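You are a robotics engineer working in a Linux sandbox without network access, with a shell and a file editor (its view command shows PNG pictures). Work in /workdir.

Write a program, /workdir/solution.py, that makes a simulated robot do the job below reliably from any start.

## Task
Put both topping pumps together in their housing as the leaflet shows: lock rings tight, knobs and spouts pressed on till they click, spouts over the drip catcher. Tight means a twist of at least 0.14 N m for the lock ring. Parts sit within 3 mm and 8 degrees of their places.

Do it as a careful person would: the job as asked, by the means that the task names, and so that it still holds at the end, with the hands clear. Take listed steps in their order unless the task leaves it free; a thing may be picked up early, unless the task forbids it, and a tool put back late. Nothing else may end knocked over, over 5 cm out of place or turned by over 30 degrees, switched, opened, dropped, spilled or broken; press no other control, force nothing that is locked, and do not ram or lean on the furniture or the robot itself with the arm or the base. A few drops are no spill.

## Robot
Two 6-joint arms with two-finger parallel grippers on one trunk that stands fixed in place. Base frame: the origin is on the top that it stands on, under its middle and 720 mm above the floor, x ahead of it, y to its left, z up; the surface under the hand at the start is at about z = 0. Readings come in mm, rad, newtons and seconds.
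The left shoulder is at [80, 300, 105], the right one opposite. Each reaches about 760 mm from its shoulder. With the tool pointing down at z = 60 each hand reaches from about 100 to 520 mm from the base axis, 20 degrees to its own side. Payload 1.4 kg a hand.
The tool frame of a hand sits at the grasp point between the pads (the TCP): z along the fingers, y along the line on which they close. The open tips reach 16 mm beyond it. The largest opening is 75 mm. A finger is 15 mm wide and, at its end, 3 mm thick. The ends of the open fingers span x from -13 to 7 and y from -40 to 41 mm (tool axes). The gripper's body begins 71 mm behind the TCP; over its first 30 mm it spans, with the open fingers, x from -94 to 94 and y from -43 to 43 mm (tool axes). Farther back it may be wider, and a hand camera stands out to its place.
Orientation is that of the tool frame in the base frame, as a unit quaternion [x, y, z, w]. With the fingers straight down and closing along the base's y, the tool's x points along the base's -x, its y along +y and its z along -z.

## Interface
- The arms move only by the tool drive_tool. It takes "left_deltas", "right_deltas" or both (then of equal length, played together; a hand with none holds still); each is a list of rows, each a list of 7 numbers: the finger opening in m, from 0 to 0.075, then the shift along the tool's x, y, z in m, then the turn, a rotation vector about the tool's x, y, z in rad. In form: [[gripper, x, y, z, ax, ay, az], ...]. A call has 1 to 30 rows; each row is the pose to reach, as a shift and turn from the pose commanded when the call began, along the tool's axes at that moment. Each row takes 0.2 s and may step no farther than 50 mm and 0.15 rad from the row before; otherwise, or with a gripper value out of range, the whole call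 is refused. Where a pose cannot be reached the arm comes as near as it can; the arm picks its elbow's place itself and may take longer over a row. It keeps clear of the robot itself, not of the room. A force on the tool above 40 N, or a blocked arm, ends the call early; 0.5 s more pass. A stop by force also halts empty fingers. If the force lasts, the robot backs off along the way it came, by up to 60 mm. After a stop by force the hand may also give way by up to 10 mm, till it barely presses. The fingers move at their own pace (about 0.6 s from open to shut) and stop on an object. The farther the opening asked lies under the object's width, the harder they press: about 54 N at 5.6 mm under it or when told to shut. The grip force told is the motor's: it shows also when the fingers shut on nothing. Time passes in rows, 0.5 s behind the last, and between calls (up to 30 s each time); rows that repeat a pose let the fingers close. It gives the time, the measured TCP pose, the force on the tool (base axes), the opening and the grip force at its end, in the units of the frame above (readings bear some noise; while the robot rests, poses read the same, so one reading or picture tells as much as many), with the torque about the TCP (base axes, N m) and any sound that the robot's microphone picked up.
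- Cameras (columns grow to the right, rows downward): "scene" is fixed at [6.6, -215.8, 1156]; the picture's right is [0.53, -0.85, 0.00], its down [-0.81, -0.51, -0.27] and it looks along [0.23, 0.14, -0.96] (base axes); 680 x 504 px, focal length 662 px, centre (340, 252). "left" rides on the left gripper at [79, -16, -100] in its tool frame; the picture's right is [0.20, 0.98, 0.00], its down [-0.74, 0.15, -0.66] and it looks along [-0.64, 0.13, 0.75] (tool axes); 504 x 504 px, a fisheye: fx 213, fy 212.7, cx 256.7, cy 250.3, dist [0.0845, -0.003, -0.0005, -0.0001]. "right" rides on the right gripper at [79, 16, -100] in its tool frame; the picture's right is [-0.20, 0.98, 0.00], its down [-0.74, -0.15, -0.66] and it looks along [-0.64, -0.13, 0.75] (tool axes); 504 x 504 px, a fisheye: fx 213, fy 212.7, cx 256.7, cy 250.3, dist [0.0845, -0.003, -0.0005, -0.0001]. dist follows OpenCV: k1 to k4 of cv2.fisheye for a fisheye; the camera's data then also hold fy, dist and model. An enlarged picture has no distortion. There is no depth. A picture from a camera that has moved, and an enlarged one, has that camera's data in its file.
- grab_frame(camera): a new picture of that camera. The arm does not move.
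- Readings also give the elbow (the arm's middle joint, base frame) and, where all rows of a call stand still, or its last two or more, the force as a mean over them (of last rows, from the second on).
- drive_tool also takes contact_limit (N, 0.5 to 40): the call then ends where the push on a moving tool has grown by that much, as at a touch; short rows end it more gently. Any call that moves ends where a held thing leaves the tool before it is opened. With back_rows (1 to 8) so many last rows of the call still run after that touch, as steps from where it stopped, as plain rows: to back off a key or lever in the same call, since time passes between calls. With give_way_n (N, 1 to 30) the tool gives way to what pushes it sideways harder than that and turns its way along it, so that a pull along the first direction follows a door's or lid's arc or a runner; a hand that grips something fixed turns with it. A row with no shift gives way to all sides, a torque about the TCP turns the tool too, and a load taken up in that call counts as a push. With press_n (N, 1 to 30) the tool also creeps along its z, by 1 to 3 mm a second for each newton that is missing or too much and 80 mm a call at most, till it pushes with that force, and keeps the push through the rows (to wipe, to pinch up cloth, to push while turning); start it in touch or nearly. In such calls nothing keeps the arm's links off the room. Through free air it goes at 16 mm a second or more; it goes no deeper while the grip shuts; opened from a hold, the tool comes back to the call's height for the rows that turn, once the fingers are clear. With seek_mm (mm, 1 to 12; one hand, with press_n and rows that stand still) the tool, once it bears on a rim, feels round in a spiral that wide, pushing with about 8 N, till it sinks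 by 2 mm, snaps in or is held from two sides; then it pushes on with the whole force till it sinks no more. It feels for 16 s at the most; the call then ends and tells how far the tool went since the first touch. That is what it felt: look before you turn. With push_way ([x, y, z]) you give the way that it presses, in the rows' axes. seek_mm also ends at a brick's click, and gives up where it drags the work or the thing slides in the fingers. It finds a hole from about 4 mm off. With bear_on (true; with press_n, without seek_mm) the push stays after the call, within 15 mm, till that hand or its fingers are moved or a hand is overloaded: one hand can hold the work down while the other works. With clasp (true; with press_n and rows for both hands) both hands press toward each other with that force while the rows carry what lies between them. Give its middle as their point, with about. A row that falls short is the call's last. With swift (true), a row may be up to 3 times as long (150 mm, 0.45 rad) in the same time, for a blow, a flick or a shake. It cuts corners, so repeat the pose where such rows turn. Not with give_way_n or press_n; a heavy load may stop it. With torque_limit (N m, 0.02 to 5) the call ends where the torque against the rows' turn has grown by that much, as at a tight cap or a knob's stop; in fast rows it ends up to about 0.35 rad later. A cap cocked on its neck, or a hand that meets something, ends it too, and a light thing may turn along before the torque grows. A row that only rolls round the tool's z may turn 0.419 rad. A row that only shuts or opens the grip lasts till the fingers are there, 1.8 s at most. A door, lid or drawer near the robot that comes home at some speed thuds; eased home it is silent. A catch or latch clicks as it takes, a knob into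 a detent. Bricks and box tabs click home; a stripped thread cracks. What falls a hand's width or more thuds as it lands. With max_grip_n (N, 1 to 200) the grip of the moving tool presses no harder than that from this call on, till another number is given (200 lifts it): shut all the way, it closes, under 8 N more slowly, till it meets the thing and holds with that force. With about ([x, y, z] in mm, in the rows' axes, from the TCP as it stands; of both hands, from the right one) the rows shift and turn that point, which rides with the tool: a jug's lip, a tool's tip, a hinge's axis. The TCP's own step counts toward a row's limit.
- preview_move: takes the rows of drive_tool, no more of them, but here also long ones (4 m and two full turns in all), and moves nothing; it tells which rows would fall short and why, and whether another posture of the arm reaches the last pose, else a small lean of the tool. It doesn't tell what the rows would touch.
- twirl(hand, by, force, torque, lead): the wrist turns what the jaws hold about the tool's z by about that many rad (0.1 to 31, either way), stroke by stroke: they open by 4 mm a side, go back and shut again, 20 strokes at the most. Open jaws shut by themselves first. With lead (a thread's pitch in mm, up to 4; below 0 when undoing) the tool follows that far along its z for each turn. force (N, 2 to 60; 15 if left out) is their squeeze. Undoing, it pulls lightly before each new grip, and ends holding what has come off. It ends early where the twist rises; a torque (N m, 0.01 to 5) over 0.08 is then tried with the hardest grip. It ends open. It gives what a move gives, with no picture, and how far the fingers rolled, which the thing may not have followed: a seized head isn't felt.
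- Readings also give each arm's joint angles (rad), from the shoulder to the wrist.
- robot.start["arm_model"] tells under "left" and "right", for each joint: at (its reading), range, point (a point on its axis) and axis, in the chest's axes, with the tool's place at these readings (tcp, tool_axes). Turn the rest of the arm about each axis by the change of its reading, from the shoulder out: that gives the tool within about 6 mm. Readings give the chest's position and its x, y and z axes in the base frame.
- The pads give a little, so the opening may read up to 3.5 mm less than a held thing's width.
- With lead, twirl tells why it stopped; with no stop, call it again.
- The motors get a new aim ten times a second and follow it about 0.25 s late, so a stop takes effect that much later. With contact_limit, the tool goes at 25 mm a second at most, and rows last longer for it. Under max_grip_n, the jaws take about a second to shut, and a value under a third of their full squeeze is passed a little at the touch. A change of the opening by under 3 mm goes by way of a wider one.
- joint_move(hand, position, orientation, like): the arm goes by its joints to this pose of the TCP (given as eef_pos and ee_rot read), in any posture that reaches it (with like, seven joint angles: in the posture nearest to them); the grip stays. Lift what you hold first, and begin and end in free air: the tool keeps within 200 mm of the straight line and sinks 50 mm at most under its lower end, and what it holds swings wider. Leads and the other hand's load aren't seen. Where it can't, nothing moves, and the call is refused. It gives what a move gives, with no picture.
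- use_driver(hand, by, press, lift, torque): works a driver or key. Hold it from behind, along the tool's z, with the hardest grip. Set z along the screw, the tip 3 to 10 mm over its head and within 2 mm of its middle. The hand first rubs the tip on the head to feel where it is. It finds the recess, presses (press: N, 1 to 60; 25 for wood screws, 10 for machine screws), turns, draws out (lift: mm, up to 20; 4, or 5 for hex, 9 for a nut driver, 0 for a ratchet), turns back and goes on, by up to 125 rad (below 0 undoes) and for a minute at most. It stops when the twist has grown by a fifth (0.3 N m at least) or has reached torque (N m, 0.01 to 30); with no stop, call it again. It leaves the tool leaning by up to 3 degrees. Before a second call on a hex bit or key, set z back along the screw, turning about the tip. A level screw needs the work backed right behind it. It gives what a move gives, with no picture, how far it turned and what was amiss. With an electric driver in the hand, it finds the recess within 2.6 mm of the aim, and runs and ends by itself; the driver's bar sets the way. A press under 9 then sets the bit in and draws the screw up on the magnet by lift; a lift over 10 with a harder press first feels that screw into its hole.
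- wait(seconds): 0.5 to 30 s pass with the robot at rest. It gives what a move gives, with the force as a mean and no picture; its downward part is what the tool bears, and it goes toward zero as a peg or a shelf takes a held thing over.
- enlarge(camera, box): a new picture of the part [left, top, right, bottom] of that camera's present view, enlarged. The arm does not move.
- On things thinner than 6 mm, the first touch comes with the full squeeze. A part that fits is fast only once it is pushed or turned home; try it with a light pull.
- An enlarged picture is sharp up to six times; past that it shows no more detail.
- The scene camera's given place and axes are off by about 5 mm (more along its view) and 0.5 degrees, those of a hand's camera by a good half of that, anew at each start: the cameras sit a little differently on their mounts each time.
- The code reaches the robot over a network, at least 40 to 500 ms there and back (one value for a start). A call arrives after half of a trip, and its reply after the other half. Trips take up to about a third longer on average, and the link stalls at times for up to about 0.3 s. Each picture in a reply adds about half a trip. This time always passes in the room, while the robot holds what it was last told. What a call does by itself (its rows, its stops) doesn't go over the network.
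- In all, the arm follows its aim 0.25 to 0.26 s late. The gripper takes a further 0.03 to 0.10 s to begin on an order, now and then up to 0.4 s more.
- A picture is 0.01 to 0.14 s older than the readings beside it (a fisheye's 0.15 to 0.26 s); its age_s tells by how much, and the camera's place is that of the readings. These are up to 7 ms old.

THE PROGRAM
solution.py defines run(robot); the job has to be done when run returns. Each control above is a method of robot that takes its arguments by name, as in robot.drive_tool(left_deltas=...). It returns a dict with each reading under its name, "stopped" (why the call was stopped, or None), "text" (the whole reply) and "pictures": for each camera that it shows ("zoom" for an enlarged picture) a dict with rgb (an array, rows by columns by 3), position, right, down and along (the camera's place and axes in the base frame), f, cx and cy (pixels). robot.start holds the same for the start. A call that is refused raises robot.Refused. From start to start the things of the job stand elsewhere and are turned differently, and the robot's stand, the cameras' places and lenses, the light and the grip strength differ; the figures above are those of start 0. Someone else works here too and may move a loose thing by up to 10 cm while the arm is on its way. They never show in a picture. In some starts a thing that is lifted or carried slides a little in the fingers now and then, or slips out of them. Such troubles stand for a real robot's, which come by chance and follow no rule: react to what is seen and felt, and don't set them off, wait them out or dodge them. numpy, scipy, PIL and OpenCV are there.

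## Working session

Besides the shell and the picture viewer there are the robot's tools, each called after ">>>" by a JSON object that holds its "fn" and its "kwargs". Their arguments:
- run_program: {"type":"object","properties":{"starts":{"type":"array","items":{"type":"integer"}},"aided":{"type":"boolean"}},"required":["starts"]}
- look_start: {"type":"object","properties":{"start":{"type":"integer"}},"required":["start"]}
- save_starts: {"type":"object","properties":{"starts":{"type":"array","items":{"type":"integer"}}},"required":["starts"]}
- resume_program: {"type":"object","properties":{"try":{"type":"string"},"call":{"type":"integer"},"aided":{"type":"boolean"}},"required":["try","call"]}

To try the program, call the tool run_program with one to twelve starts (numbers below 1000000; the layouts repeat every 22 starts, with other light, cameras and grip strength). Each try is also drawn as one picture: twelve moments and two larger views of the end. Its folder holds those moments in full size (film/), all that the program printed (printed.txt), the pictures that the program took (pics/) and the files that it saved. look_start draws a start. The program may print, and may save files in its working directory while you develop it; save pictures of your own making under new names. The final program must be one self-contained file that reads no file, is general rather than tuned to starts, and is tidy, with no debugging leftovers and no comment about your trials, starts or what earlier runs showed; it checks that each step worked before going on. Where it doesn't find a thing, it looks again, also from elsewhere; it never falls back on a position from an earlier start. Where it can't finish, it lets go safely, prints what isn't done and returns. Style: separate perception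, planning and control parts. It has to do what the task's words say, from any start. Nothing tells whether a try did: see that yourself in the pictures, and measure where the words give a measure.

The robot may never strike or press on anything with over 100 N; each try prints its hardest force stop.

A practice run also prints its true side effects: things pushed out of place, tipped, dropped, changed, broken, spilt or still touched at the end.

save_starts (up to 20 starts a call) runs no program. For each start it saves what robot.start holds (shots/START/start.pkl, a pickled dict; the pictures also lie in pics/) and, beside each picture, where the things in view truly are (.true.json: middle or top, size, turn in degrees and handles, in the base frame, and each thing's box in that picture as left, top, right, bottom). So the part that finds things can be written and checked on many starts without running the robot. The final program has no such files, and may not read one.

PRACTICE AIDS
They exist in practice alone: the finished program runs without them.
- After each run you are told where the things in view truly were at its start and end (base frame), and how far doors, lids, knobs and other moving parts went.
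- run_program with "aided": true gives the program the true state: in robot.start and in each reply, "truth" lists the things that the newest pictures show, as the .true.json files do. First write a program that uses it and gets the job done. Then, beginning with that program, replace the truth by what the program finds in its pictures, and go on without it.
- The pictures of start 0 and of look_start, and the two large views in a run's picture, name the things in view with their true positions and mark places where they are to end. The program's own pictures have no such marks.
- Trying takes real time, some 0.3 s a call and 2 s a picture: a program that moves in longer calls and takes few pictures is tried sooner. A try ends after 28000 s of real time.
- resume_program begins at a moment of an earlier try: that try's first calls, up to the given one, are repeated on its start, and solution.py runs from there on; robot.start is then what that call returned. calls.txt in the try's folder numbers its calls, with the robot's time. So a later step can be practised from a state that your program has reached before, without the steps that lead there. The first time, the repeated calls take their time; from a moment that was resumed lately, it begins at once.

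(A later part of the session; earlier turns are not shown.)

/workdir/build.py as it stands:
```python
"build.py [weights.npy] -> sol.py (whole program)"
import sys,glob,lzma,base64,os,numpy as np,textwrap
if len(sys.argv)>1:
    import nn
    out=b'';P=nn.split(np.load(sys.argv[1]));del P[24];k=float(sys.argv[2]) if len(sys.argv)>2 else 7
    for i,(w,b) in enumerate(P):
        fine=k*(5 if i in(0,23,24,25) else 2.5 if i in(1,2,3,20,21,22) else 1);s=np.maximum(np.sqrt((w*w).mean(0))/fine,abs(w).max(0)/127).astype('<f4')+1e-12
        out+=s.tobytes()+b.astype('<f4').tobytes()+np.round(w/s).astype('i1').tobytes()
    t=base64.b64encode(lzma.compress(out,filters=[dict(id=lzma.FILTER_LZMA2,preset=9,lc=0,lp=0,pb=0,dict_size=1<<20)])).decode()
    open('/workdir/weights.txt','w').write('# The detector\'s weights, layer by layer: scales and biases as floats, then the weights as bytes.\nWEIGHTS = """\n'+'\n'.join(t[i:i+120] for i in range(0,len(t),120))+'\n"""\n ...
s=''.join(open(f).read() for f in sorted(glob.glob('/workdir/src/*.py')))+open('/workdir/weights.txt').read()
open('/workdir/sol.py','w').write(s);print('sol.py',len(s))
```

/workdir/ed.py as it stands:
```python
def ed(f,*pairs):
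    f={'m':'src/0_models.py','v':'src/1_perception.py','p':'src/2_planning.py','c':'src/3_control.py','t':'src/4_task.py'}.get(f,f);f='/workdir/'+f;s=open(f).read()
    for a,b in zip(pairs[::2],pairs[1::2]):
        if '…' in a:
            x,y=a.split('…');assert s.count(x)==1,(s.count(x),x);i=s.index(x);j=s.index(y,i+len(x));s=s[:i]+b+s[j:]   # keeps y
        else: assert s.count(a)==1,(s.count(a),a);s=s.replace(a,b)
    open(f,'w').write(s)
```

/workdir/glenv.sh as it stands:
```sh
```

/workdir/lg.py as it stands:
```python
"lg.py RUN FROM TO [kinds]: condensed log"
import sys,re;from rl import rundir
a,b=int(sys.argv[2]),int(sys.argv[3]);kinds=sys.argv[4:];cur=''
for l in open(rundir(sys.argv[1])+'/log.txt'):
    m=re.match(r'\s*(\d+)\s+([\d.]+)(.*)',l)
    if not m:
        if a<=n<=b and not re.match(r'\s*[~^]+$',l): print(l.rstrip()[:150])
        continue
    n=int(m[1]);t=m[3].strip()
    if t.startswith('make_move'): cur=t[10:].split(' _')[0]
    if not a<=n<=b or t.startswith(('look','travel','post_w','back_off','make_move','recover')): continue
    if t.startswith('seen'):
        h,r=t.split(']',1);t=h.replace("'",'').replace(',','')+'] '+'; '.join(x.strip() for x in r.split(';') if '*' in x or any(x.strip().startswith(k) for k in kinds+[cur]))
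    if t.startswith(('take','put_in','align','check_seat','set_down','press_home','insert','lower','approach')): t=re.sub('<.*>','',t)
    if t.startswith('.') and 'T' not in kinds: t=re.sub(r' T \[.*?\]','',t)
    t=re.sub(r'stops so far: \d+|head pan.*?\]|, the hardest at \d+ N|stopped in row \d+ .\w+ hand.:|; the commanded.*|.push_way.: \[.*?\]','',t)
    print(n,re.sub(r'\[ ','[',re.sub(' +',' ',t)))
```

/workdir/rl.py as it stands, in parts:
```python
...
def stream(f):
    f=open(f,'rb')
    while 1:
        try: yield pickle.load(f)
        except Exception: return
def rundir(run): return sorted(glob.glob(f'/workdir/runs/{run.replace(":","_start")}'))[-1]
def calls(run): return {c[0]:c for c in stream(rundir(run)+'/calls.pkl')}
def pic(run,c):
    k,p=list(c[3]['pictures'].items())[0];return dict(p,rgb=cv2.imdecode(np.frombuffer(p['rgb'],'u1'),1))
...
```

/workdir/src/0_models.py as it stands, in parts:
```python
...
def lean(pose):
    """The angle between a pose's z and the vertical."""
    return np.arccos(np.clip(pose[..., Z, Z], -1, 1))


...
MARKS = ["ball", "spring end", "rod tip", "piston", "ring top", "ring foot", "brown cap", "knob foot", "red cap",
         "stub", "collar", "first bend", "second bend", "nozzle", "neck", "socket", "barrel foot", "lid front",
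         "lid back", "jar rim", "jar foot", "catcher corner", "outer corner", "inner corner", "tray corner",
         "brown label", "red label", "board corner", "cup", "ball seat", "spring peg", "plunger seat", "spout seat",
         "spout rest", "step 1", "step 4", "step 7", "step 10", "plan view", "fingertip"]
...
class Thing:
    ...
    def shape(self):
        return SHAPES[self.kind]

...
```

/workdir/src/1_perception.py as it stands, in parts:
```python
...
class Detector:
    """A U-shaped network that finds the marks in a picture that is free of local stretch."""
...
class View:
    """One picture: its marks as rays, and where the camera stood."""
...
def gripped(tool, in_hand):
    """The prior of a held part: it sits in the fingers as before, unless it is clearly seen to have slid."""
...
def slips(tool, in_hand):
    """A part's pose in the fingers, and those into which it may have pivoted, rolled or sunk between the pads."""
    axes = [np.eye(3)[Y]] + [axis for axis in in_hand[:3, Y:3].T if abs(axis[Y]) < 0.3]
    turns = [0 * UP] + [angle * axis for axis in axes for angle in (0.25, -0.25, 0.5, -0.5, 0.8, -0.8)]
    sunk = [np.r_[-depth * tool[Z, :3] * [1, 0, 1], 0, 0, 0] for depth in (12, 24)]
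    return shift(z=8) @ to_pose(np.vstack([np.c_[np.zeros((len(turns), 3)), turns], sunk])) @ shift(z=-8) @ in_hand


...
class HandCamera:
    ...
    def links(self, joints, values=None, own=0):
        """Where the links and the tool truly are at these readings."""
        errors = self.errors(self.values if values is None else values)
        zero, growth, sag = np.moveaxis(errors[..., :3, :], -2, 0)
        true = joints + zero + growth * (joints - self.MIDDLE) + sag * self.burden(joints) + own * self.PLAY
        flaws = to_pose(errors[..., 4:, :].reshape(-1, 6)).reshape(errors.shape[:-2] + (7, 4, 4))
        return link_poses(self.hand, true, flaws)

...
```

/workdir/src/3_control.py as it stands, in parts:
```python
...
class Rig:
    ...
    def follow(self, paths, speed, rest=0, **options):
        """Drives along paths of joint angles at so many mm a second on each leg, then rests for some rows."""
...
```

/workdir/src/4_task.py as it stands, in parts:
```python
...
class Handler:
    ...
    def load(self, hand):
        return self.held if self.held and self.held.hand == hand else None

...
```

```bash
cd /workdir; tail -1 train5.log; cat label.log | cut -c1-120; grep "SETBACK\|plan <plunger" runs/025_start165/log.txt | cut -c1-200 | head -24; grep -n " survey" runs/025_start165/log.txt | tail -1 | cut -c1-1200
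```

```text
6611s it 9775 heat 2.112 err 1.135 scale 0.144 aux 1.422 gn 247.0 w 334
leaflet [606.  -2.  -2.] 0.16 {'bro': 0.36, 'red': 0.12} 024:171 777 views 1778 crops 28112 labels
leaflet [613.  92.   6.] 0.13 {'bro': 0.35, 'red': 0.1} 024:169 767 views 2020 crops 31297 labels
leaflet [612.  85.   0.] 0.15 {'bro': 0.33, 'red': 0.06} 024:164 435 views 1198 crops 20853 labels
leaflet [ 549. -163.    2.] 0.14 {'bro': 0.34, 'red': 0.04} 024:157 406 views 1017 crops 17787 labels
leaflet [ 601. -205.    8.] 0.14 {'bro': 0.35, 'red': 0.0} 024:160 339 views 895 crops 14679 labels
leaflet [ 604. -266.  -11.] 0.13 {'bro': 0.33, 'red': 0.09} 024:163 358 views 955 crops 16614 labels
leaflet [575. -63.   4.] 0.14 {'bro': 0.35, 'red': 0.05} 024:167 320 views 878 crops 14189 labels
leaflet [622.  68.  -4.] 0.14 {'bro': 0.33, 'red': 0.07} 024:168 378 views 1022 crops 18379 labels
 328  480.1  plan <plunger right from [279.  70.  50.] to [ 345. -176.  104.] w10.0 g[ 0.  0. 70.] gz[ 0.3  0.  -0.9] tilt 21/20> 1.9s
 355  518.9  plan <plunger right from [ 121. -276.   10.] to [431.  -3. 241.] w25.0 g[10.   0.   0.3] gz[-0.9  0.   0.5] tilt 25/73> 5.2s
 384  572.7    SETBACK the fingers missed the plunger
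 384  572.7  plan <plunger right from [418.  38. 246.] to [364. -60. 374.] w25.1 g[10.5  0.   2.3] gz[-0.9 -0.   0.5] tilt 73/105> 4.1s
 405  603.6    SETBACK the fingers missed the plunger
 405  603.6  plan <plunger right from [370. -15. 378.] to [403. -73. 348.] w25.1 g[10.1  1.1  0.7] gz[-0.9  0.   0.5] tilt 105/83> 3.9s
 426  631.9     SETBACK the fingers didn't get round the plunger
 426  631.9  plan <plunger right from [397. -33. 353.] to [ 404. -108.  285.] w25.1 g[9.9 1.  0.8] gz[-0.9  0.   0.5] tilt 83/51> 2.4s
 447  662.2    SETBACK the fingers missed the plunger
 447  662.2  plan <plunger right from [380. -91. 258.] to [257. -38. 367.] w25.1 g[9.2 1.  1.4] gz[-0.9  0.   0.4] tilt 51/90> 4.4s
 468  697.3    SETBACK the fingers missed the plunger
 468  697.3  plan <plunger right from [239.   0. 365.] to [407.   5. 220.] w25.1 g[11.2  1.1  0.9] gz[-0.9  0.   0.5] tilt 89/58> 2.8s
 490  733.0    SETBACK the fingers missed the plunger
 490  733.0  plan <plunger right from [395.  44. 222.] to [ 419. -128.  283.] w25.1 g[11.2  1.1  0.9] gz[-0.9  0.   0.5] tilt 58/65> 2.5s
 509  759.9    SETBACK the fingers missed the plunger
 509  759.9  plan <plunger right from [418. -87. 283.] to [392. 100. 237.] w25.1 g[11.2  1.1  0.9] gz[-0.9  0.   0.5] tilt 65/61> 2.4s
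 530  790.1    SETBACK the fingers missed the plunger
 530  790.1 SETBACK GIVEUP plunger
 648 1039.6   SETBACK the fingers missed it
22:  36   50.9 survey [-6.6  0.5  0.   0.   0.  -4.3] housing [0.7 0.2 0. ] 0/0; left board @[331. 119.  22.] 0; right board @[ 330. -371.   22.] 0; leaflet @[ 589. -145.  144.] 0; jar [ 0.5 -1.6  0. ] 0/0; jar [0.5 1.4 1. ] 1/0; body [ 1.2 -1.5 -0.3] 0/0; body [-0.1  1.8 -0.1] 0/0; ball [-1.6  0.2  0.1] 0/0; ball [-1.8  0.1  0.3] 0/0; spring [ 0.7 -0.9  0.1] 0/0; spring [ 0.8 -0.8 -0.1] 0/0; plunger [-0.2  2.2  0.2] 0/0; ring @[ 441. -197.    9.] 0; ring [ 1.2  0.5 -0.2] 0/0; brown knob [-0.6  0.6 -0.1] 0/0; red knob [-0.7 -0.3 -0.4] 0/0; spout @[ 129. -394.    9.] 96; spout [-0.3  2.5  0.7] 96/96; catcher [-1.  -1.2 -0.7] 0/0 MISSING ['plunger']
```

```bash
cd /workdir && python3 lg.py 025:165 355 406 | cut -c1-230
```

```text
355 seen [s31 l3 r39] plunger [3.1 13.5 0.5] 96/96
355 check_seat plunger 1 _
355 check_seat body 1 _
355 plan <plunger right from [121. -276. 10.] to [431. -3. 241.] w25.0 g[10. 0. 0.3] gz[-0.9 0. 0.5] tilt 25/73> 5.2s
355 take 
355 approach 
356 . r 12 [188.9 -302.9 67.9] F [0.2 -0.9 0. ] w 47.9
357 seen [r16] plunger [2.7 13.9 0.8] 96/96
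361 seen [s11 l2 r6 r16] plunger [2.3 14.3 1.1] 97/96
362 . r 6 [162.3 -293.1 20.4] F [0.7 -1. 0.1] w 47.9
363 seen [r10] plunger [2.2 14.4 1.2] 97/96
364 . r 1 {'max_grip_n': 35} [161.8 -292.5 19.9] F [-0. -0.4 0.2] w 25.1
365 . r 4 [172.3 -291.6 32.3] F [0.1 -0.5 -0.7] w 25.1
365 hand_over <plunger right from [120. -275. 10.] to [431. -3. 241.] w25.0 g[10. 0. 0.3] gz[-0.9 0. 0.5] tilt 25/73>
366 . r 30 [466.1 -92.3 329.2] F [1. -0.4 0.7] w 25.1
367 . r 8 [425.4 -2.4 262. ] F [0.7 -0.3 0.2] w 25.1
370 seen [s9 l0 r22] spout [-1. 2.8 0.7] 96/96; *plunger [0.8 4.6 17.2] 87/114 ev 0.0
370 take 
370 approach 
371 . l 17 [365.5 94.1 250.8] F [0.3 1. 1.8] w 37.2
372 seen [l1] spout [-1. 2.8 0.7] 96/96; *plunger [0.2 5.3 17.2] 87/115 ev 0.0
376 seen [s7 r5 l0 l1] spout [-1. 2.8 0.7] 96/96; *plunger [0.3 5.3 17.3] 87/115 ev 0.0
377 . l 6 [411.5 62.7 253.7] F [-1. 0. -0.4] w 37.2
378 seen [l1] spout [-1. 2.8 0.7] 96/96; *plunger [0.3 5.3 17.3] 87/115 ev 0.0
379 . l 1 {'max_grip_n': 35} [412. 62.3 254. ] F [0.1 0. -0.1] w 0.2
380 . l 1 [412. 62.3 253.9] F [-0.2 0.2 -0.7] w 37.0
381 . l 6 [367.9 89.9 250.5] F [0.4 0.1 -0.5] w 37.0
384 seen [s7 r5 l1] spout [-1. 2.8 0.7] 96/96; *plunger [1.4 5.3 17.3] 87/115 ev 0.0
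384 SETBACK the fingers missed the plunger
384 plan <plunger right from [418. 38. 246.] to [364. -60. 374.] w25.1 g[10.5 0. 2.3] gz[-0.9 -0. 0.5] tilt 73/105> 4.1s
385 . l 14 [383.3 44.5 486.3] F [0.5 0.7 -1.1] w 37.0
385 hand_over <plunger right from [418. 38. 246.] to [364. -60. 374.] w25.1 g[10.5 0. 2.3] gz[-0.9 -0. 0.5] tilt 73/105>
386 . r 9 [354.4 -58.8 385.1] F [0.1 0.7 -1. ] w 25.1
389 seen [s2 l1 r17] spout [-1. 2.8 0.7] 96/96; *plunger [-7.2 2.9 18. ] 81/107 ev 0.0
389 take 
389 approach 
390 . l 6 [357.1 53.3 416.4] F [0.4 0.2 0.4] w 37.0
391 seen [l4] spout [-1. 2.8 0.7] 96/96; *plunger [-7.4 2.8 18.4] 80/107 ev 0.0
395 seen [s2 r1 l3 l3] spout [-1. 2.8 0.7] 96/96; *plunger [-7.6 4.2 17.7] 81/107 ev 0.3
396 . l 6 [375. 13.7 391. ] F [-0.1 0.9 0.5] w 37.0
397 seen [l3] spout [-1. 2.8 0.7] 96/96; *plunger [-7.6 4.2 17.7] 81/107 ev 0.0
398 . l 3 [378.2 11.5 388.7] F [-0.6 1.6 -1.7] w 37.0
399 seen [l2] spout [-1. 2.8 0.7] 96/96; *plunger [-7.6 4.2 17.7] 81/107 ev 0.0
400 . l 1 {'max_grip_n': 35} [379.2 10.3 390. ] F [-0.9 0.3 -0.9] w 0.0
401 . l 1 [379.3 10.4 390. ] F [0.3 0.1 0.3] w 37.3
402 . l 6 [360.3 50.9 412.3] F [0.2 -1.3 0. ] w 37.3
405 seen [s2 r1 l2] spout [-1. 2.8 0.7] 96/96; *plunger [-7.9 4.8 17.2] 81/107 ev 0.2
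405 SETBACK the fingers missed the plunger
405 plan <plunger right from [370. -15. 378.] to [403. -73. 348.] w25.1 g[10.1 1.1 0.7] gz[-0.9 0. 0.5] tilt 105/83> 3.9s
406 . l 9 [452.8 33.5 473.2] F [-2.2 0.7 -2.4] w 37.3
406 hand_over <plunger right from [370. -15. 378.] to [403. -73. 348.] w25.1 g[10.1 1.1 0.7] gz[-0.9 0. 0.5] tilt 105/83>
```

```bash
cd /workdir && python3 rl.py 025:165 358 360 361 363 370 374 -s=0.8; grep -n '"plunger"' -A3 src/0_models.py
```

```text
274:    "plunger": Shape(2, [("rod tip", (0, 0, 84)), ("piston", (0, 0, 11.8))], [post(12.5, 0, 12), post(5, 12, 84)],
275-                     rests=[(0, 0, 1), (1, 0, -0.105)], symmetry=0),
276-    "ring": Shape(2, [("ring top", (0, 0, 17.6)), ("ring foot", (0, 0, 0))], [post(23.5, 0, 17.6)],
277-                  rests=[(0, 0, 1), (1, 0, 0), (0, 0, -1)], symmetry=0),
```

View /tmp/m.png

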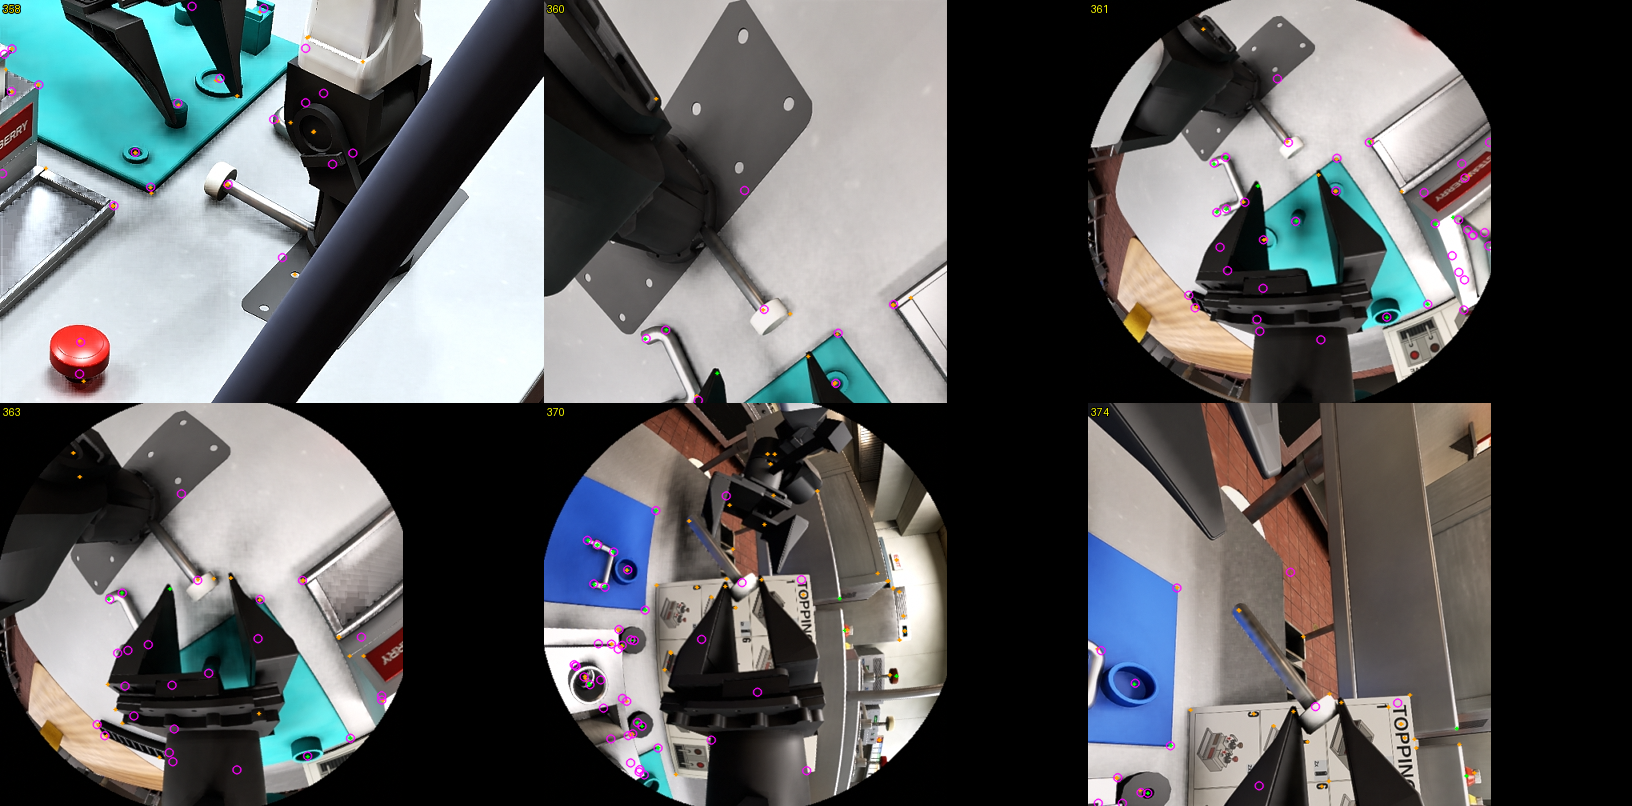

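```bash
cd /workdir && grep -n "^def \|^class \|    def " src/1_perception.py | awk -F'(' '{printf "%s; ", $1}'; echo; sed -n '/^def gripped/,/^class /p' src/1_perception.py | head -60; sed -n '/    def follow/,$p' src/1_perception.py
```

```text
5:class Detector:; 14:    def __init__; 23:    def features; 26:        def linear; 34:        def layer; 37:        def refine; 40:        def fold; 44:        def unfold; 57:    def find; 78:def camera_pose; 83:def lens_radius; 90:def lens; 94:def pixels_of; 100:def rays_of; 107:def in_picture; 113:def unstretched; 127:class View:; 130:    def __init__; 144:    def sightings; 151:    def covers; 155:def placed; 161:def agreement; 170:def lever; 175:def ray_errors; 184:def best_pairs; 194:def fit_pose; 210:def near_to; 215:def gripped; 217:    def prior; 226:def slips; 234:class SceneCamera:; 238:    def __init__; 241:    def pose; 245:class HandCamera:; 256:    def __init__; 259:    def errors; 263:    def mount; 266:    def links; 275:    def burden; 283:    def pose; 286:    def fingertip_equations; 297:    def solve; 305:class Equations:; 308:    def __init__; 312:    def columns; 316:    def extended; 322:    def add; 327:    def eliminate; 337:class World:; 340:    def __init__; 349:    def all; 352:    def missing; 355:    def add_view; 362:    def remember; 370:    def loosen; 381:    def admit; 385:    def forget; 391:    def shelves; 396:    def floor; 404:    def resting; 406:        def prior; 419:    def prior; 422:    def landmarks; 430:    def locate; 439:    def register; 465:    def match; 471:    def adjust; 498:    def add_equations; 514:    def propose; 528:    def hints; 539:    def occupied; 545:    def discover; 556:    def revise; 579:    def follow; 597:    def astray; 618:def sightings_in; 622:def support_for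; 632:def at_height; 636:def enough_support; 640:def on_table; 644:def rough_poses; 678:def trial_turns; 
def gripped(tool, in_hand):
    """The prior of a held part: it sits in the fingers as before, unless it is clearly seen to have slid."""
    def prior(pose):
        implied = pose @ inv(in_hand)
        error = to_step(inv(tool) @ implied)
        rows = np.kron(np.eye(2), tool[:3, :3].T) @ np.vstack([lever((implied - pose)[None, :3, 3])[0], np.eye(6)[3:]])
        spread = np.hypot([1.6, 1, 1.6, 0.015, 0.045, 0.02], error / 2)
        return rows / spread[:, None], -error / spread
    return prior


def slips(tool, in_hand):
    """A part's pose in the fingers, and those into which it may have pivoted, rolled or sunk between the pads."""
    axes = [np.eye(3)[Y]] + [axis for axis in in_hand[:3, Y:3].T if abs(axis[Y]) < 0.3]
    turns = [0 * UP] + [angle * axis for axis in axes for angle in (0.25, -0.25, 0.5, -0.5, 0.8, -0.8)]
    sunk = [np.r_[-depth * tool[Z, :3] * [1, 0, 1], 0, 0, 0] for depth in (12, 24)]
    return shift(z=8) @ to_pose(np.vstack([np.c_[np.zeros((len(turns), 3)), turns], sunk])) @ shift(z=-8) @ in_hand


class SceneCamera:
    def follow(self, part, views, guesses):
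        """Fits a part that isn't on the table. Gives each mark's support.

        Each guess is a pose and a prior; the first is the expected one."""
        seen = sightings_in(views, part)
        part.pose, best = fit_pose(part.shape, guesses[0][0], seen, guesses[0][1], (4, 4, 3, 2, 1.5, 1.5))
        to_beat = 1.3 * best.sum() + 0.8
        for pose, prior in guesses:
            pose, support = fit_pose(part.shape, pose, seen, prior, FAR_SLACKS)
            if support.sum() > to_beat:
                part.pose, best, to_beat = pose, support, 1.1 * support.sum()
        for view in views:
            i, j, _ = best_pairs(carry(part.pose, part.shape.marks), part.shape.mark_ids, placed(view.seen, view.pose), 3)
            if part.hand:
                view.seen = np.delete(view.seen, j)
            self.match(view)
        return best

    def astray(self, part, seat, play, views, evidence):
        """The pose of a part that these views show off its seat with so much evidence, or None."""
        shape, seen = part.shape, sightings_in(views, part)
        seen = seen[norm(np.cross(part.middle - seen["origin"], seen["ray"]), axis=1) < 250]
        seated = fit_pose(shape, seat, seen, near_to(seat, np.array(SEATED) / 10), (0.6 * play,))[1].sum()
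        near, near_support = fit_pose(shape, seat, seen, near_to(seat, ADRIFT), FAR_SLACKS)
        for pose, support in sorted([(near, near_support.sum() + 0.3), self.propose(part.kind, seen)], key=lambda p: -p[1]):
            if support > 1.6 * seated + evidence:
                return pose
        return None


LOOKALIKE = {"brown knob": "red knob", "red knob": "brown knob"}
FAR_SLACKS = (20, 20, 14, 10, 8, 5, 3, 2, 1.5, 1.5)
# How far a part in the housing may be from where it is expected: three shifts and three turns.
SEATED = (1.5, 1.5, 1.0, 0.01, 0.01, 0.02)
SCREWED = (1.5, 1.5, 3.0, 0.01, 0.01, 0.02)
SWIVELLING = (1.5, 1.5, 1.0, 0.01, 0.01, 0.5)
ADRIFT = (5.0, 5.0, 5.0, 0.1, 0.1, 0.1)


def sightings_in(views, of=None):
    return np.concatenate([view.sightings(of) for view in views] + [np.zeros(0, SIGHTING)])


def support_for(thing, views):
    """About how many of its marks these views show where they should be."""
    support = 0.0
    for view in views:
        seen = view.sightings(thing)
        _, j, agree = best_pairs(carry(thing.pose, thing.shape.marks), thing.shape.mark_ids, seen, 1.5)
        support += agree @ seen["trust"][j]
    return support


def at_height(sighting, heights):
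    return sighting["origin"] + np.outer((heights - sighting["origin"][Z]) / sighting["ray"][Z], sighting["ray"])


def enough_support(shape):
    return min(0.65 * len(shape.marks), 2.2)


def on_table(points):
    return (points[..., X] > -150) & (points[..., X] < 700) & (abs(points[..., Y]) < 900)


def rough_poses(kind, sightings):
    """Poses of a thing for which many of these sightings vote, the best first."""
    shape, (turns, odds) = SHAPES[kind], trial_turns(kind)
    marks = carry(turns, shape.marks)
    heights = marks[..., Z] - carry(turns, shape.hull)[..., Z].min(1, keepdims=True)
    seeds, trials = sightings[sightings["ray"][:, Z] < -0.1], []
    rank = 3 * seeds["trust"] - seeds["ray"][:, Z]
    for _ in range(min(len(seeds), 9)):
        seed = seeds[rank.argmax()]
        rank[rank.argmax()] = -np.inf
        rank -= 0.5 * (seeds["mark"] == seed["mark"])
        ray = at_height(seed, np.arange(0, 270, 3.0))
        others = sightings[(sightings["mark"] == seed["mark"]) & (sightings["view"] != seed["view"])]
        crossing = ray[(agreement(ray[:, None], others, 3) @ others["trust"]).argmax(), Z]
        near = sightings[norm(np.cross(ray[::20, None] - sightings["origin"], sightings["ray"]), axis=2).min(0)
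                         < 2 * shape.radius + 30]
        i, j = np.nonzero(shape.mark_ids[:, None] == near["mark"])
        groups = np.flatnonzero(np.diff(i, prepend=-1) | np.diff(near["view"][j], prepend=-1))
        for k in np.flatnonzero(shape.mark_ids == seed["mark"]):
            for height in (heights[:, k] + 3, np.maximum(heights[:, k], crossing)):
                origins = at_height(seed, height) - marks[:, k]
                agree = agreement(marks[:, i] + origins[:, None], near[j], 4 + shape.radius / 12)
                votes = np.maximum.reduceat(agree * near["trust"][j], groups, axis=1).sum(1) * odds * on_table(origins)
                trials.append((votes.max(), shift(*origins[votes.argmax()]) @ turns[votes.argmax()]))
    poses = []
    for votes, pose in sorted(trials, key=lambda trial: -trial[0]):
        points = carry(pose, shape.marks)
        new = all(norm(points[:, None] - carry(other, shape.marks), axis=2).min(1).max() > 6 for other in poses)
        if new and votes > 0.4 * enough_support(shape):
            poses.append(pose)
    return poses


@cache
def trial_turns(kind):
    """Orientations to try for a thing, and how much each is to be expected."""
    shape = SHAPES[kind]
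    ups = list(shape.rests)
    if len(shape.marks) == 1:
        return np.eye(4)[None], np.ones(1)
    if not shape.flat:
        ups += [(turn(Z, side) @ turn(Y, tilt))[:3, Z] for tilt in (0.1, 0.45, 0.9, 1.35, 1.8, 2.25)
                for side in np.arange(1 if shape.symmetry == 0 else 10) * PI / 5]
    turns = turn(Z, np.arange(24) * PI / 12) @ np.array([levelling(up) for up in ups])[:, None]
    odds = [0.65 if i >= len(shape.rests) else 1 if up[Z] == ups[0][Z] else 0.8 for i, up in enumerate(ups)]
    return turns.reshape(-1, 4, 4), np.repeat(odds, 24)
```

```bash
cd /workdir && cat label.py | cut -c1-260
```

```text
"label.py RUN:START... [-v]: labels the real pictures of aided harness runs -> data/rRUN.pkl   (. ./glenv.sh first)"
from rl import *
import synth,sol,glr,kin
from synth import MESH,KP,CLS,PG,loc,WK
from OpenGL.GL import *
from sol import carry,inv,norm,unit,SHAPES,lean
from harness import NAME
KIND={'left board':'blue','right board':'teal','brown knob':'brown','red knob':'red'};N=640;TG=glr.Target(N,N,3);rng=np.random.default_rng(0)
for k in('blue','teal'): MESH[k]=[glr.Mesh(synth.models.build(k),synth.MATS)]
det=sol.Detector()
def check(v,truth):
    "per thing: 1 good, 0 wrong, None unknown"
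    P={}
    for i,(k,T,h,f) in enumerate(v['things']):
        m=carry(T,SHAPES[k].middle[None])[0];c=[u for u in truth if u['name']==NAME.get(k)]
        if c:
            u=min(c,key=lambda u:norm(u['centre']-m))
            if norm(u['centre']-m)<60 or len(c)==2: P[i]=(m,np.array(u['centre']),u)
    ok=[None]*len(v['things'])
    if len(P)<4: return ok,[]
    a,b=[np.array([p[k] for p in P.values()]) for k in(0,1)];A=np.c_[(b-b.mean(0))/300,np.ones(len(b))];w=np.ones(len(a))
    for k in range(10):
        G=np.linalg.solve(A.T@(w[:,None]*A)+np.diag([.02,.02,.3,1e-6]),A.T@(w[:,None]*(a-b)));e=norm(a-b-A@G,axis=1);w=1/(1+(e/max(1.5,20*.6**k))**2)
    for (i,(m,c,u)),e in zip(P.items(),e):
        k,T=v['things'][i][:2];d=np.degrees(lean(T));dt=0 if k=='ball' else min(abs(d-u['tilt']),abs(180-d-u['tilt']) if k=='spring' else 999)
        ok[i]=int(e<(3.5 if k=='spout' else 2.6) and dt<(3 if SHAPES[k].radius>40 and k!='spout' else 6))
    return ok,[u for u in truth if all(u is not p[2] or not ok[i] for i,p in P.items())]
def labels(p,v,ok,cams,stray):
    O=[(KIND.get(k,k),T) for k,T,h,f in v['things']];ok=list(ok)
    for h,(q,w) in v['tools'].items():
        F=cams[h].links(q);G=v['pose']@inv(v['mount']) if h==v['cam'] else F[-1]
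        O+=[('palm',G),('finger',G@synth.tr(0,w/2,0)),('finger',G@np.diag([1.,-1,1,1])@synth.tr(0,w/2,0)),('l4',F[3]),('l3',F[2]),('l2',F[1]),('base',synth.tr(60,kin.BASE[h][1],0))]+[('cam'+h,G)]*(h!=v['cam'])
        ok+=[int(h==v['cam'])]*(len(O)-len(ok))
    O.append(('mast',np.eye(4)));H,W=p['rgb'].shape[:2];R=sol.rays_of(p,np.array([[W/2,H/2],[0,0],[W,0],[0,H],[W,H]]));a=min(np.arccos((R[1:]@R[0]).min()),1.1)
    C=v['pose']@inv(sol.levelling(R[0]));fp=N/2/np.tan(a);Ci=inv(C);TG.use();glUseProgram(PG);glUniformMatrix4fv(loc(PG,'VP'),1,True,(glr.proj(fp,N/2,N/2,N,N)@Ci).astype('f4'))
    for i,(k,T) in enumerate(O): glUniformMatrix4fv(loc(PG,'M'),1,True,T.astype('f4'));glUniform1f(loc(PG,'id'),i+1);MESH[k][0].draw()
    ids=TG.read(0)[...,3];D=TG.read(1)[...,3];L=[]
    for i,(k,T) in enumerate(O):
        for name,pt,rho in KP.get(k,[]):
            P=carry(T,np.array([pt],float));Xc=carry(inv(v['pose']),P)[0];X=carry(Ci,P)[0];uo=sol.pixels_of(p,Xc)
            if X[2]<25 or (uo<-30).any() or (uo>[W+30,H+30]).any(): continue
            sc=(norm(Xc)+Xc[2])/2/p['f'];up=fp*X[:2]/X[2]+(N-1)/2;s=X[2]/fp;a,b=np.clip(up-rho/s*1.5,0,N).astype(int),np.clip(up+rho/s*1.5+2,0,N).astype(int);y,x=np.nonzero(ids[a[1]:b[1],a[0]:b[0]]==i+1);y+=a[1];x+=a[0];z=D[y,x]
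            vis=(((x-(N-1)/2)*z/fp-X[0])**2+((y-(N-1)/2)*z/fp-X[1])**2+(z-X[2])**2<rho*rho).sum()*s*s*unit(X)[2]/(np.pi*rho*rho)
            if not ok[i] or not sol.in_picture(p['raw'],Xc,1): L.append((CLS.index(name),*uo,sc,-int(min(7,1+5/sc)),0))
            elif vis>.025 and sc<5: L.append((CLS.index(name),*uo,sc,vis>.09 and sc<2.8,WK[k]*(1+2*(i<len(v['things']) and bool(v['things'][i][2] or v['things'][i][3])))))
            elif sc<5: L.append((CLS.index(name),*uo,sc,0,0))
    lost=v['unsure']|{k for k,s in SHAPES.items() if sum(t[0]==k for t in v['things'])<s.count}|{k for k in NAME for u in stray if u['name']==NAME[k]}
    return np.float32(L).reshape(-1,6),{c for k in lost for c in SHAPES[k].mark_ids}
for run in [a for a in sys.argv[1:] if a[0]!='-']:
    import harness
    d=rundir(run);C=calls(run);V=[v for v in stream(d+'/views.pkl') if v['call'] in C and C[v['call']][1]!='start' and v['call']<int(os.environ.get('UPTO',1e9))];cams=harness.load(max(glob.glob(d+'/ck*.pkl'),key=os.path.getmtime)).world.cameras;out=[];S={}
    import leaffit
    if V[0]['call']<45: LF,_,q=leaffit.fit([(pic(run,C[v['call']]),v['pose']) for v in V if v['call']<45],([T[0,3] for k,T,h,f in V[-1]['things'] if k=='right board'][0]+260,[T[1,3] for k,T,h,f in V[-1]['things'] if k=='housing'][0]));print('leaflet',_[:3].rou
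    else: LF,q=[T for k,T,h,f in V[-1]['things'] if k=='leaflet'][0],0
    col={}
    for v in V[:60]:
        p=pic(run,C[v['call']])
        for k,T,h,f in v['things']:
            x=carry(inv(v['pose'])@T,np.array([[0,0,22.]]))[0]
            if 'knob' in k and sol.in_picture(p,x,5):
                u=sol.pixels_of(p,x).astype(int);c=np.median(p['rgb'][u[1]-3:u[1]+4,u[0]-3:u[0]+4].reshape(-1,3),0)
                if c[0]>1.3*c[2]+20: col.setdefault(k,[]).append((c[1]-c[2])/(c[0]-c[2]))
    print({k[:3]:round(float(np.median(c)),2) for k,c in col.items()},end=' ');ren={k:'brown knob' if np.median(c)>.21 else 'red knob' for k,c in col.items()}
    for v in V: v['things']=[(ren.get(t[0],t[0]),*t[1:]) for t in v['things']]
    for v in V: v['things']=[t for t in v['things'] if t[0]!='leaflet']+[('leaflet',LF,None,False)]
    for v in V:
        raw=pic(run,C[v['call']]);v['ok'],v['stray']=check(v,C[v['call']][3].get('truth') or []);seen=sol.placed(sol.View(0,'',raw,det,None,None).seen,v['pose']);v['fit']=0
        for k,T,h,f in v['things']:
            i,j,ag=sol.best_pairs(carry(T,SHAPES[k].marks),SHAPES[k].mark_ids,seen,1.5);S.setdefault(k,[]).append((*carry(T,SHAPES[k].marks).ravel(),ag@seen['trust'][j]));v['fit']+=ag@seen['trust'][j]
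    S={k:np.array(s) for k,s in S.items()}
    for v in V:
        if v['fit']<2.5: continue
        v['ok'][-1]=1 if q>.085 else None;v['unsure']=set()
        for i,(k,T,h,f) in enumerate(v['things']):
            if v['ok'][i] is None: s=S[k];s=np.sort(s[abs(s[:,:-1]-carry(T,SHAPES[k].marks).ravel()).max(1)<2.5,-1])[-3:];v['ok'][i]=int(s.sum()>min(1.1*len(SHAPES[k].marks),5));v['unsure']|=set() if v['ok'][i] or f and k in('ball','spring') else {k}
        raw=pic(run,C[v['call']]);p=dict(sol.unstretched(raw),raw=raw);L,lost=labels(p,v,v['ok'],cams,v['stray']);w=L[:,5]*(L[:,4]>0)/np.maximum(L[:,3],.5)**2;hw=np.array(p['rgb'].shape[1::-1])
        for k in range(3):
            if w.sum()<.3 or hw.min()<240: break
            c=np.clip(L[rng.choice(len(L),p=w/w.sum()),1:3]+rng.uniform(-60,60,2)-120,0,hw-240).astype(int);M=L[:,:5].copy();M[:,1:3]-=c;w=w*np.where((abs(M[:,1:3]-120)<100).all(1),.02,1)
            M=np.vstack([M[(abs(M[:,1:3]-120)<150).all(1)],np.float32([(c_,120,120,1,-60) for c_ in lost]).reshape(-1,5)]);out.append((np.ascontiguousarray(p['rgb'][c[1]:c[1]+240,c[0]:c[0]+240]),M))
    print(run,len(V),'views',len(out),'crops',int(sum((L[:,4]>0).sum() for _,L in out)),'labels',flush=True)
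    if '-v' in sys.argv:
        from mont import mont
        mont([synth.draw(out[i][0],(lambda L:L[L[:,4]>0])(out[i][1]),1.5) for i in rng.permutation(len(out))[:12]],'/tmp/m.png',4)
    else: pickle.dump([(cv2.imencode('.jpg',im[...,::-1],[cv2.IMWRITE_JPEG_QUALITY,95,cv2.IMWRITE_JPEG_SAMPLING_FACTOR,cv2.IMWRITE_JPEG_SAMPLING_FACTOR_444])[1].tobytes(),L) for im,L in out],open(f'/workdir/data/r{os.path.basename(d)}.pkl','wb'))
```

```bash
cd /workdir && sed -n '/^class View/,/^def gripped/p' src/1_perception.py; sed -n '/    def propose/,/    def follow/p' src/1_perception.py; cat t_sup.py | cut -c1-300
```

```text
class View:
    """One picture: its marks as rays, and where the camera stood."""

    def __init__(self, number, camera, picture, detector, joints, opening):
        self.number, self.camera, self.picture = number, camera, picture
        self.joints, self.opening = joints, opening
        self.given = self.pose = camera_pose(picture)
        self.own = np.zeros(6)   # what the calibration leaves unexplained, in standard deviations
        self.matches = {}        # thing -> (its marks, their sightings)
        round_picture = unstretched(picture)
        mark, pixel, error, scale, trust = detector.find(round_picture["rgb"])
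        seen = np.zeros(len(mark), SIGHTING)
        seen["mark"], seen["view"], seen["trust"], seen["ray"] = mark, number, trust, rays_of(round_picture, pixel)
        pixel_angle = (1 + seen["ray"][:, Z]) / 2 / picture["f"]
        seen["blur"], seen["range"] = 1.6 * error * pixel_angle / np.sqrt(trust), scale / pixel_angle
        self.seen = seen[in_picture(picture, seen["ray"], 4)]

    def sightings(self, of=None):
        """In base axes: the marks that no thing accounts for, and those of the given one."""
        free = np.ones(len(self.seen), bool)
        for thing, (_, sightings) in self.matches.items():
            free[sightings] = thing is of
        return placed(self.seen[free], self.pose)

    def covers(self, point):
        return in_picture(self.picture, carry(inv(self.pose), point[None]), 15)[0]


def placed(sightings, pose):
    sightings = sightings.copy()
    sightings["origin"], sightings["ray"] = carry(pose, sightings["origin"]), sightings["ray"] @ pose[:3, :3].T
    return sightings


def agreement(points, sightings, slack):
    """From 0 to 1: how well each point lies on its sighting's ray, at the distance that its size suggests."""
    offset = points - sightings["origin"]
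    along = np.maximum(np.einsum("...i,...i", offset, sightings["ray"]), 1)
    aside = (np.einsum("...i,...i", offset, offset) - along ** 2) / (slack ** 2 + (2 * sightings["blur"] * along) ** 2)
    amiss = (np.log(along / sightings["range"]) / RANGE_DOUBT[sightings["mark"]]) ** 2
    return np.exp(-0.5 * np.minimum(aside + amiss ** 2, 60))


def lever(offsets):
    """How points at these offsets move under a small step of their frame (n x 3 x 6)."""
    return np.concatenate([np.broadcast_to(np.eye(3), (len(offsets), 3, 3)), np.cross(offsets[:, None], np.eye(3))], -1)


def ray_errors(points, sightings, slack=0.0):
    """The matrices that weigh a point's distance from its ray, less for strays, and those distances."""
    offset, ray = points - sightings["origin"], sightings["ray"]
    spread = np.sqrt((sightings["blur"] * norm(offset, axis=1)) ** 2 + 0.25 ** 2 + slack ** 2)
    weigh = (np.eye(3) - ray[:, :, None] * ray[:, None]) / spread[:, None, None]
    weigh /= np.sqrt(1 + ((weigh @ offset[..., None]) ** 2).sum(1, keepdims=True) / 5)
    return weigh, (weigh @ offset[..., None])[..., 0]


def best_pairs(points, marks, sightings, slack):
    """Points and sightings that are each other's best match, and how well they agree."""
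    if not len(sightings) or not len(points):
        return np.zeros(0, int), np.zeros(0, int), np.zeros(0)
    table = agreement(points[:, None], sightings, slack) * (marks[:, None] == sightings["mark"])
    merit = table * np.sqrt(sightings["trust"])
    i, j = np.nonzero((table > 0.05) & (merit == merit.max(0)) & (merit == merit.max(1, keepdims=True)))
    return i, j, table[i, j]


def fit_pose(shape, pose, sightings, prior, slacks=(8, 8, 5, 3, 2, 1.5, 1.5)):
    """Fits a thing to sightings, with prior(pose) giving further equations. Gives the pose and each mark's support."""
    sightings = sightings[np.isin(sightings["mark"], shape.mark_ids)]
    by_view = [sightings[sightings["view"] == view] for view in np.unique(sightings["view"])]
    for slack in slacks:
        points, (rows, values), support = carry(pose, shape.marks), prior(pose), np.zeros(len(shape.marks))
        for seen in by_view:
            i, j, agree = best_pairs(points, shape.mark_ids, seen, slack)
            weigh, error = ray_errors(points[i], seen[j], (slack - 1.5) / 3)
            rows = np.vstack([rows, (weigh @ lever(points[i] - pose[:3, 3])).reshape(-1, 6)])
            values = np.r_[values, -error.ravel()]
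            support[i] += agree * seen["trust"][j]
        pose = nudged(pose, np.linalg.solve(rows.T @ rows + np.diag([1e-3] * 3 + [2] * 3), rows.T @ values))
    return pose, support


def near_to(expected, spread):
    """The prior that a pose lies within the given spreads of the expected one."""
    return lambda pose: (np.diag(1 / np.array(spread)), step_between(pose, expected) / spread)


def gripped(tool, in_hand):
    def propose(self, kind, sightings):
        """The best place for a loose thing of this kind among these sightings, and its support."""
        shape, best, to_beat = SHAPES[kind], (None, 0.0), 0.0
        clear = sightings[np.isin(sightings["mark"], shape.mark_ids) & (sightings["trust"] > 0.2)]
        for pose in rough_poses(kind, clear)[:4]:
            pose, support = fit_pose(shape, pose, sightings, self.resting(shape))
            varied = (support > 0.25).sum() >= min(len(support), 5 if len(support) > 8 else 3 - shape.flat)
            merit = np.sqrt(1 + 3 * support).sum()
            if kind in LOOKALIKE and fit_pose(SHAPES[LOOKALIKE[kind]], pose, sightings, self.resting(shape))[1][0] > support[0]:
                continue
            if varied and support.sum() > enough_support(shape) and merit > to_beat and not self.occupied(shape, pose):
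                best, to_beat = (pose, support.sum()), 1.02 * merit
        return best

    def hints(self, kind):
        """Up to three places where stray marks of a kind of thing gather."""
        seen = sightings_in(self.views)
        seen = seen[np.isin(seen["mark"], SHAPES[kind].mark_ids) & (seen["ray"][:, Z] < -0.2)]
        spots, found = np.array([at_height(sighting, 25.0)[0] for sighting in seen]).reshape(-1, 3), []
        votes = agreement(spots[:, None], seen, 30) @ seen["trust"] * on_table(spots)
        while len(found) < 3 and votes.max(initial=0) > 0.6:
            found.append(spots[votes.argmax()])
            votes *= norm(spots - found[-1], axis=1) > 110
        return found

    def occupied(self, shape, pose):
        """Whether a thing with this pose would lie within one of another kind."""
        middle = carry(pose, shape.middle[None])
        return any(solid_distance(carry(inv(other.pose), middle), other.shape.solids)[0] < (other.shape.radius < 80)
                   for other in self.things if other.shape is not shape and not (shape.flat or other.shape.flat))

    def discover(self, views, kinds=SHAPES):
        """Adds the things that are still missing, as far as these views show them."""
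        for kind in kinds:
            while kind in self.missing():
                pose, _ = self.propose(kind, sightings_in(views))
                if pose is None:
                    break
                self.admit(Thing(kind, pose, views[0].number))
                for view in views:
                    self.match(view, 3)

    def revise(self, views):
        """Follows the things that these views show somewhere else than before. Gives them."""
        moved = []
        for thing in self.things:
            if thing.fitted or thing.hand or not any(view.covers(thing.middle) for view in views):
                continue
            seen = sightings_in(views, thing)
            seen = seen[norm(np.cross(thing.middle - seen["origin"], seen["ray"]), axis=1) < 140 + 2 * thing.shape.radius]
            to_beat = 1.5 * support_for(thing, views) + 0.3
            if seen["trust"] @ np.isin(seen["mark"], thing.shape.mark_ids) < to_beat:
                continue
            pose, support = self.propose(thing.kind, seen)
            if support > to_beat and norm(carry(pose, thing.shape.middle[None]) - thing.middle) < 140 + thing.shape.radius:
                motion = pose @ inv(thing.pose)
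                for part in self.things:
                    if part.fitted and thing.kind == "housing":
                        self.loosen(part, motion @ part.pose, SEATED, views[0].number)
                self.loosen(thing, pose, since=views[0].number)
                moved.append(thing)
                for view in views:
                    self.match(view, 3)
        return moved

    def follow(self, part, views, guesses):
"support of held parts in align looks"
from rl import *
import sol,re
from sol import carry,SHAPES
det=sol.Detector();S={}
for run in sys.argv[1:]:
    C=calls(run);V={v['call']:v for v in stream(rundir(run)+'/views.pkl')};L=open(rundir(run)+'/log.txt').read().split('\n')
    for a,b in zip(L,L[1:]):
        if ' look ' in a and ' seen ' in b and '*' in b:
            n0,n1=int(a.split()[0]),int(b.split()[0]);kind=re.search(r'\*([a-z ]+) \[',b)
            if not kind or n1-n0<3: continue
            kind=kind[1]
            if kind in('jar','body','catcher'): continue
            sup=0
            for n in range(n0+1,n1+1):
                if n not in V: continue
                v=V[n];seen=sol.placed(sol.View(0,'',pic(run,C[n]),det,None,None).seen,v['pose'])
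                for k,T,h,f in v['things']:
                    if h: i,j,ag=sol.best_pairs(carry(T,SHAPES[k].marks),SHAPES[k].mark_ids,seen,1.5);s=np.zeros(len(SHAPES[k].marks));s[i]=ag*seen['trust'][j];sup=sup+s
            S.setdefault(kind,[]).append((run[4:],n1,sup))
for k,s in S.items():
    A=np.array([x[2] for x in s]);print(k,len(A),'pct 5/25/50',np.percentile(A,[5,25,50],axis=0).round(1).tolist(),'low:',[(s[i][0],s[i][1],A[i].round(1).tolist()) for i in np.argsort(A.sum(1))[:6]])
```

```bash
cd /workdir && cat > e.py <<'E'
from ed import ed
ed('v','''"""A part's pose in the fingers, and those into which it may have pivoted, rolled or sunk between the pads."""
    axes = [np.eye(3)[Y]] + [axis for axis in in_hand[:3, Y:3].T if abs(axis[Y]) < 0.3]''',
'''"""A part's pose in the fingers, and those into which it may have turned or sunk between the pads."""
    pivot = np.eye(3)[Y]
    axes = [axis for axis in in_hand[:3, Y:3].T if abs(axis[Y]) < 0.3][-1:]
    axes += [pivot] + [np.cross(axis, pivot) for axis in axes]''')
ed('p','''            self.costs[-1][[giver, 1 - giver], picks] = (self.HAND_OVER_COST + cost + crowding + grasps["cost"]) / 2''',
'''            cost += self.HAND_OVER_COST * (1 + bool(self.part.hand) * len(self.part.failed_takes)) ** 2
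            self.costs[-1][[giver, 1 - giver], picks] = (cost + crowding + grasps["cost"]) / 2''')
E
python3 e.py; cp ema.npy ema_f.npy; python3 build.py ema_f.npy; cat > t_tmp.py <<'E'
from rl import *
import sol,harness,time
from sol import *
np.set_printoptions(suppress=True,precision=2,linewidth=200)
run='025:165';C=calls(run);V={v['call']:v for v in stream(rundir(run)+'/views.pkl')};det=Detector()
job=harness.load('runs/025_start165/ck384.pkl');w=job.world;part=job.held;ih=part.in_hand
for ns in([368,369,370],[373,374,375,376],[387,388,389],[392,393,394,395]):
    vs=[]
    for n in ns: v=View(n,V[n]['cam'],pic(run,C[n]),det,None,None);v.pose=V[n]['pose'];vs.append(v)
    tool=w.cameras['right'].links(V[n]['tools']['right'][0])[-1]
    print([[(MARKS[s['mark']][:3],round(float(s['trust']),2)) for s in v.seen if s['mark'] in part.shape.mark_ids] for v in vs])
    s=w.follow(part,vs,[(tool@g,gripped(tool,g)) for g in slips(tool,ih)]);print(s,part.middle,np.degrees(lean(part.pose)),[(u['centre'],u['tilt']) for u in C[n][3]['truth'] if u['name']=='plunger'])
E
python3 t_tmp.py
```

```text
sol.py 522144
[[('pis', 0.1), ('pis', 0.09), ('pis', 0.1), ('pis', 0.17), ('pis', 0.13), ('pis', 0.18), ('rod', 0.37), ('rod', 0.38)], [], []]
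[0.   0.18] [419.01  36.93 246.21] 87.4370178266479 [([353.0, -176.0, 146.0], 0), ([425.0, 33.0, 229.0], 114)]
[[('pis', 0.09), ('pis', 0.09)], [('rod', 0.17)], [], []]
[0.   0.08] [418.3   37.59 246.21] 87.43652436850377 [([353.0, -176.0, 146.0], 0), ([425.0, 33.0, 229.0], 115)]
[[('rod', 0.17), ('rod', 0.41)], [('pis', 0.09)], [('pis', 0.09), ('rod', 0.34)]]
[0. 0.] [370.01 -16.62 379.55] 80.39280483716225 [([353.0, -176.0, 146.0], 0), ([385.0, -19.0, 361.0], 107)]
[[('pis', 0.09), ('rod', 0.25)], [('pis', 0.13)], [], []]
[0.  0.2] [369.56 -15.98 379.55] 80.48023996057852 [([353.0, -176.0, 146.0], 0), ([385.0, -19.0, 361.0], 107)]
```

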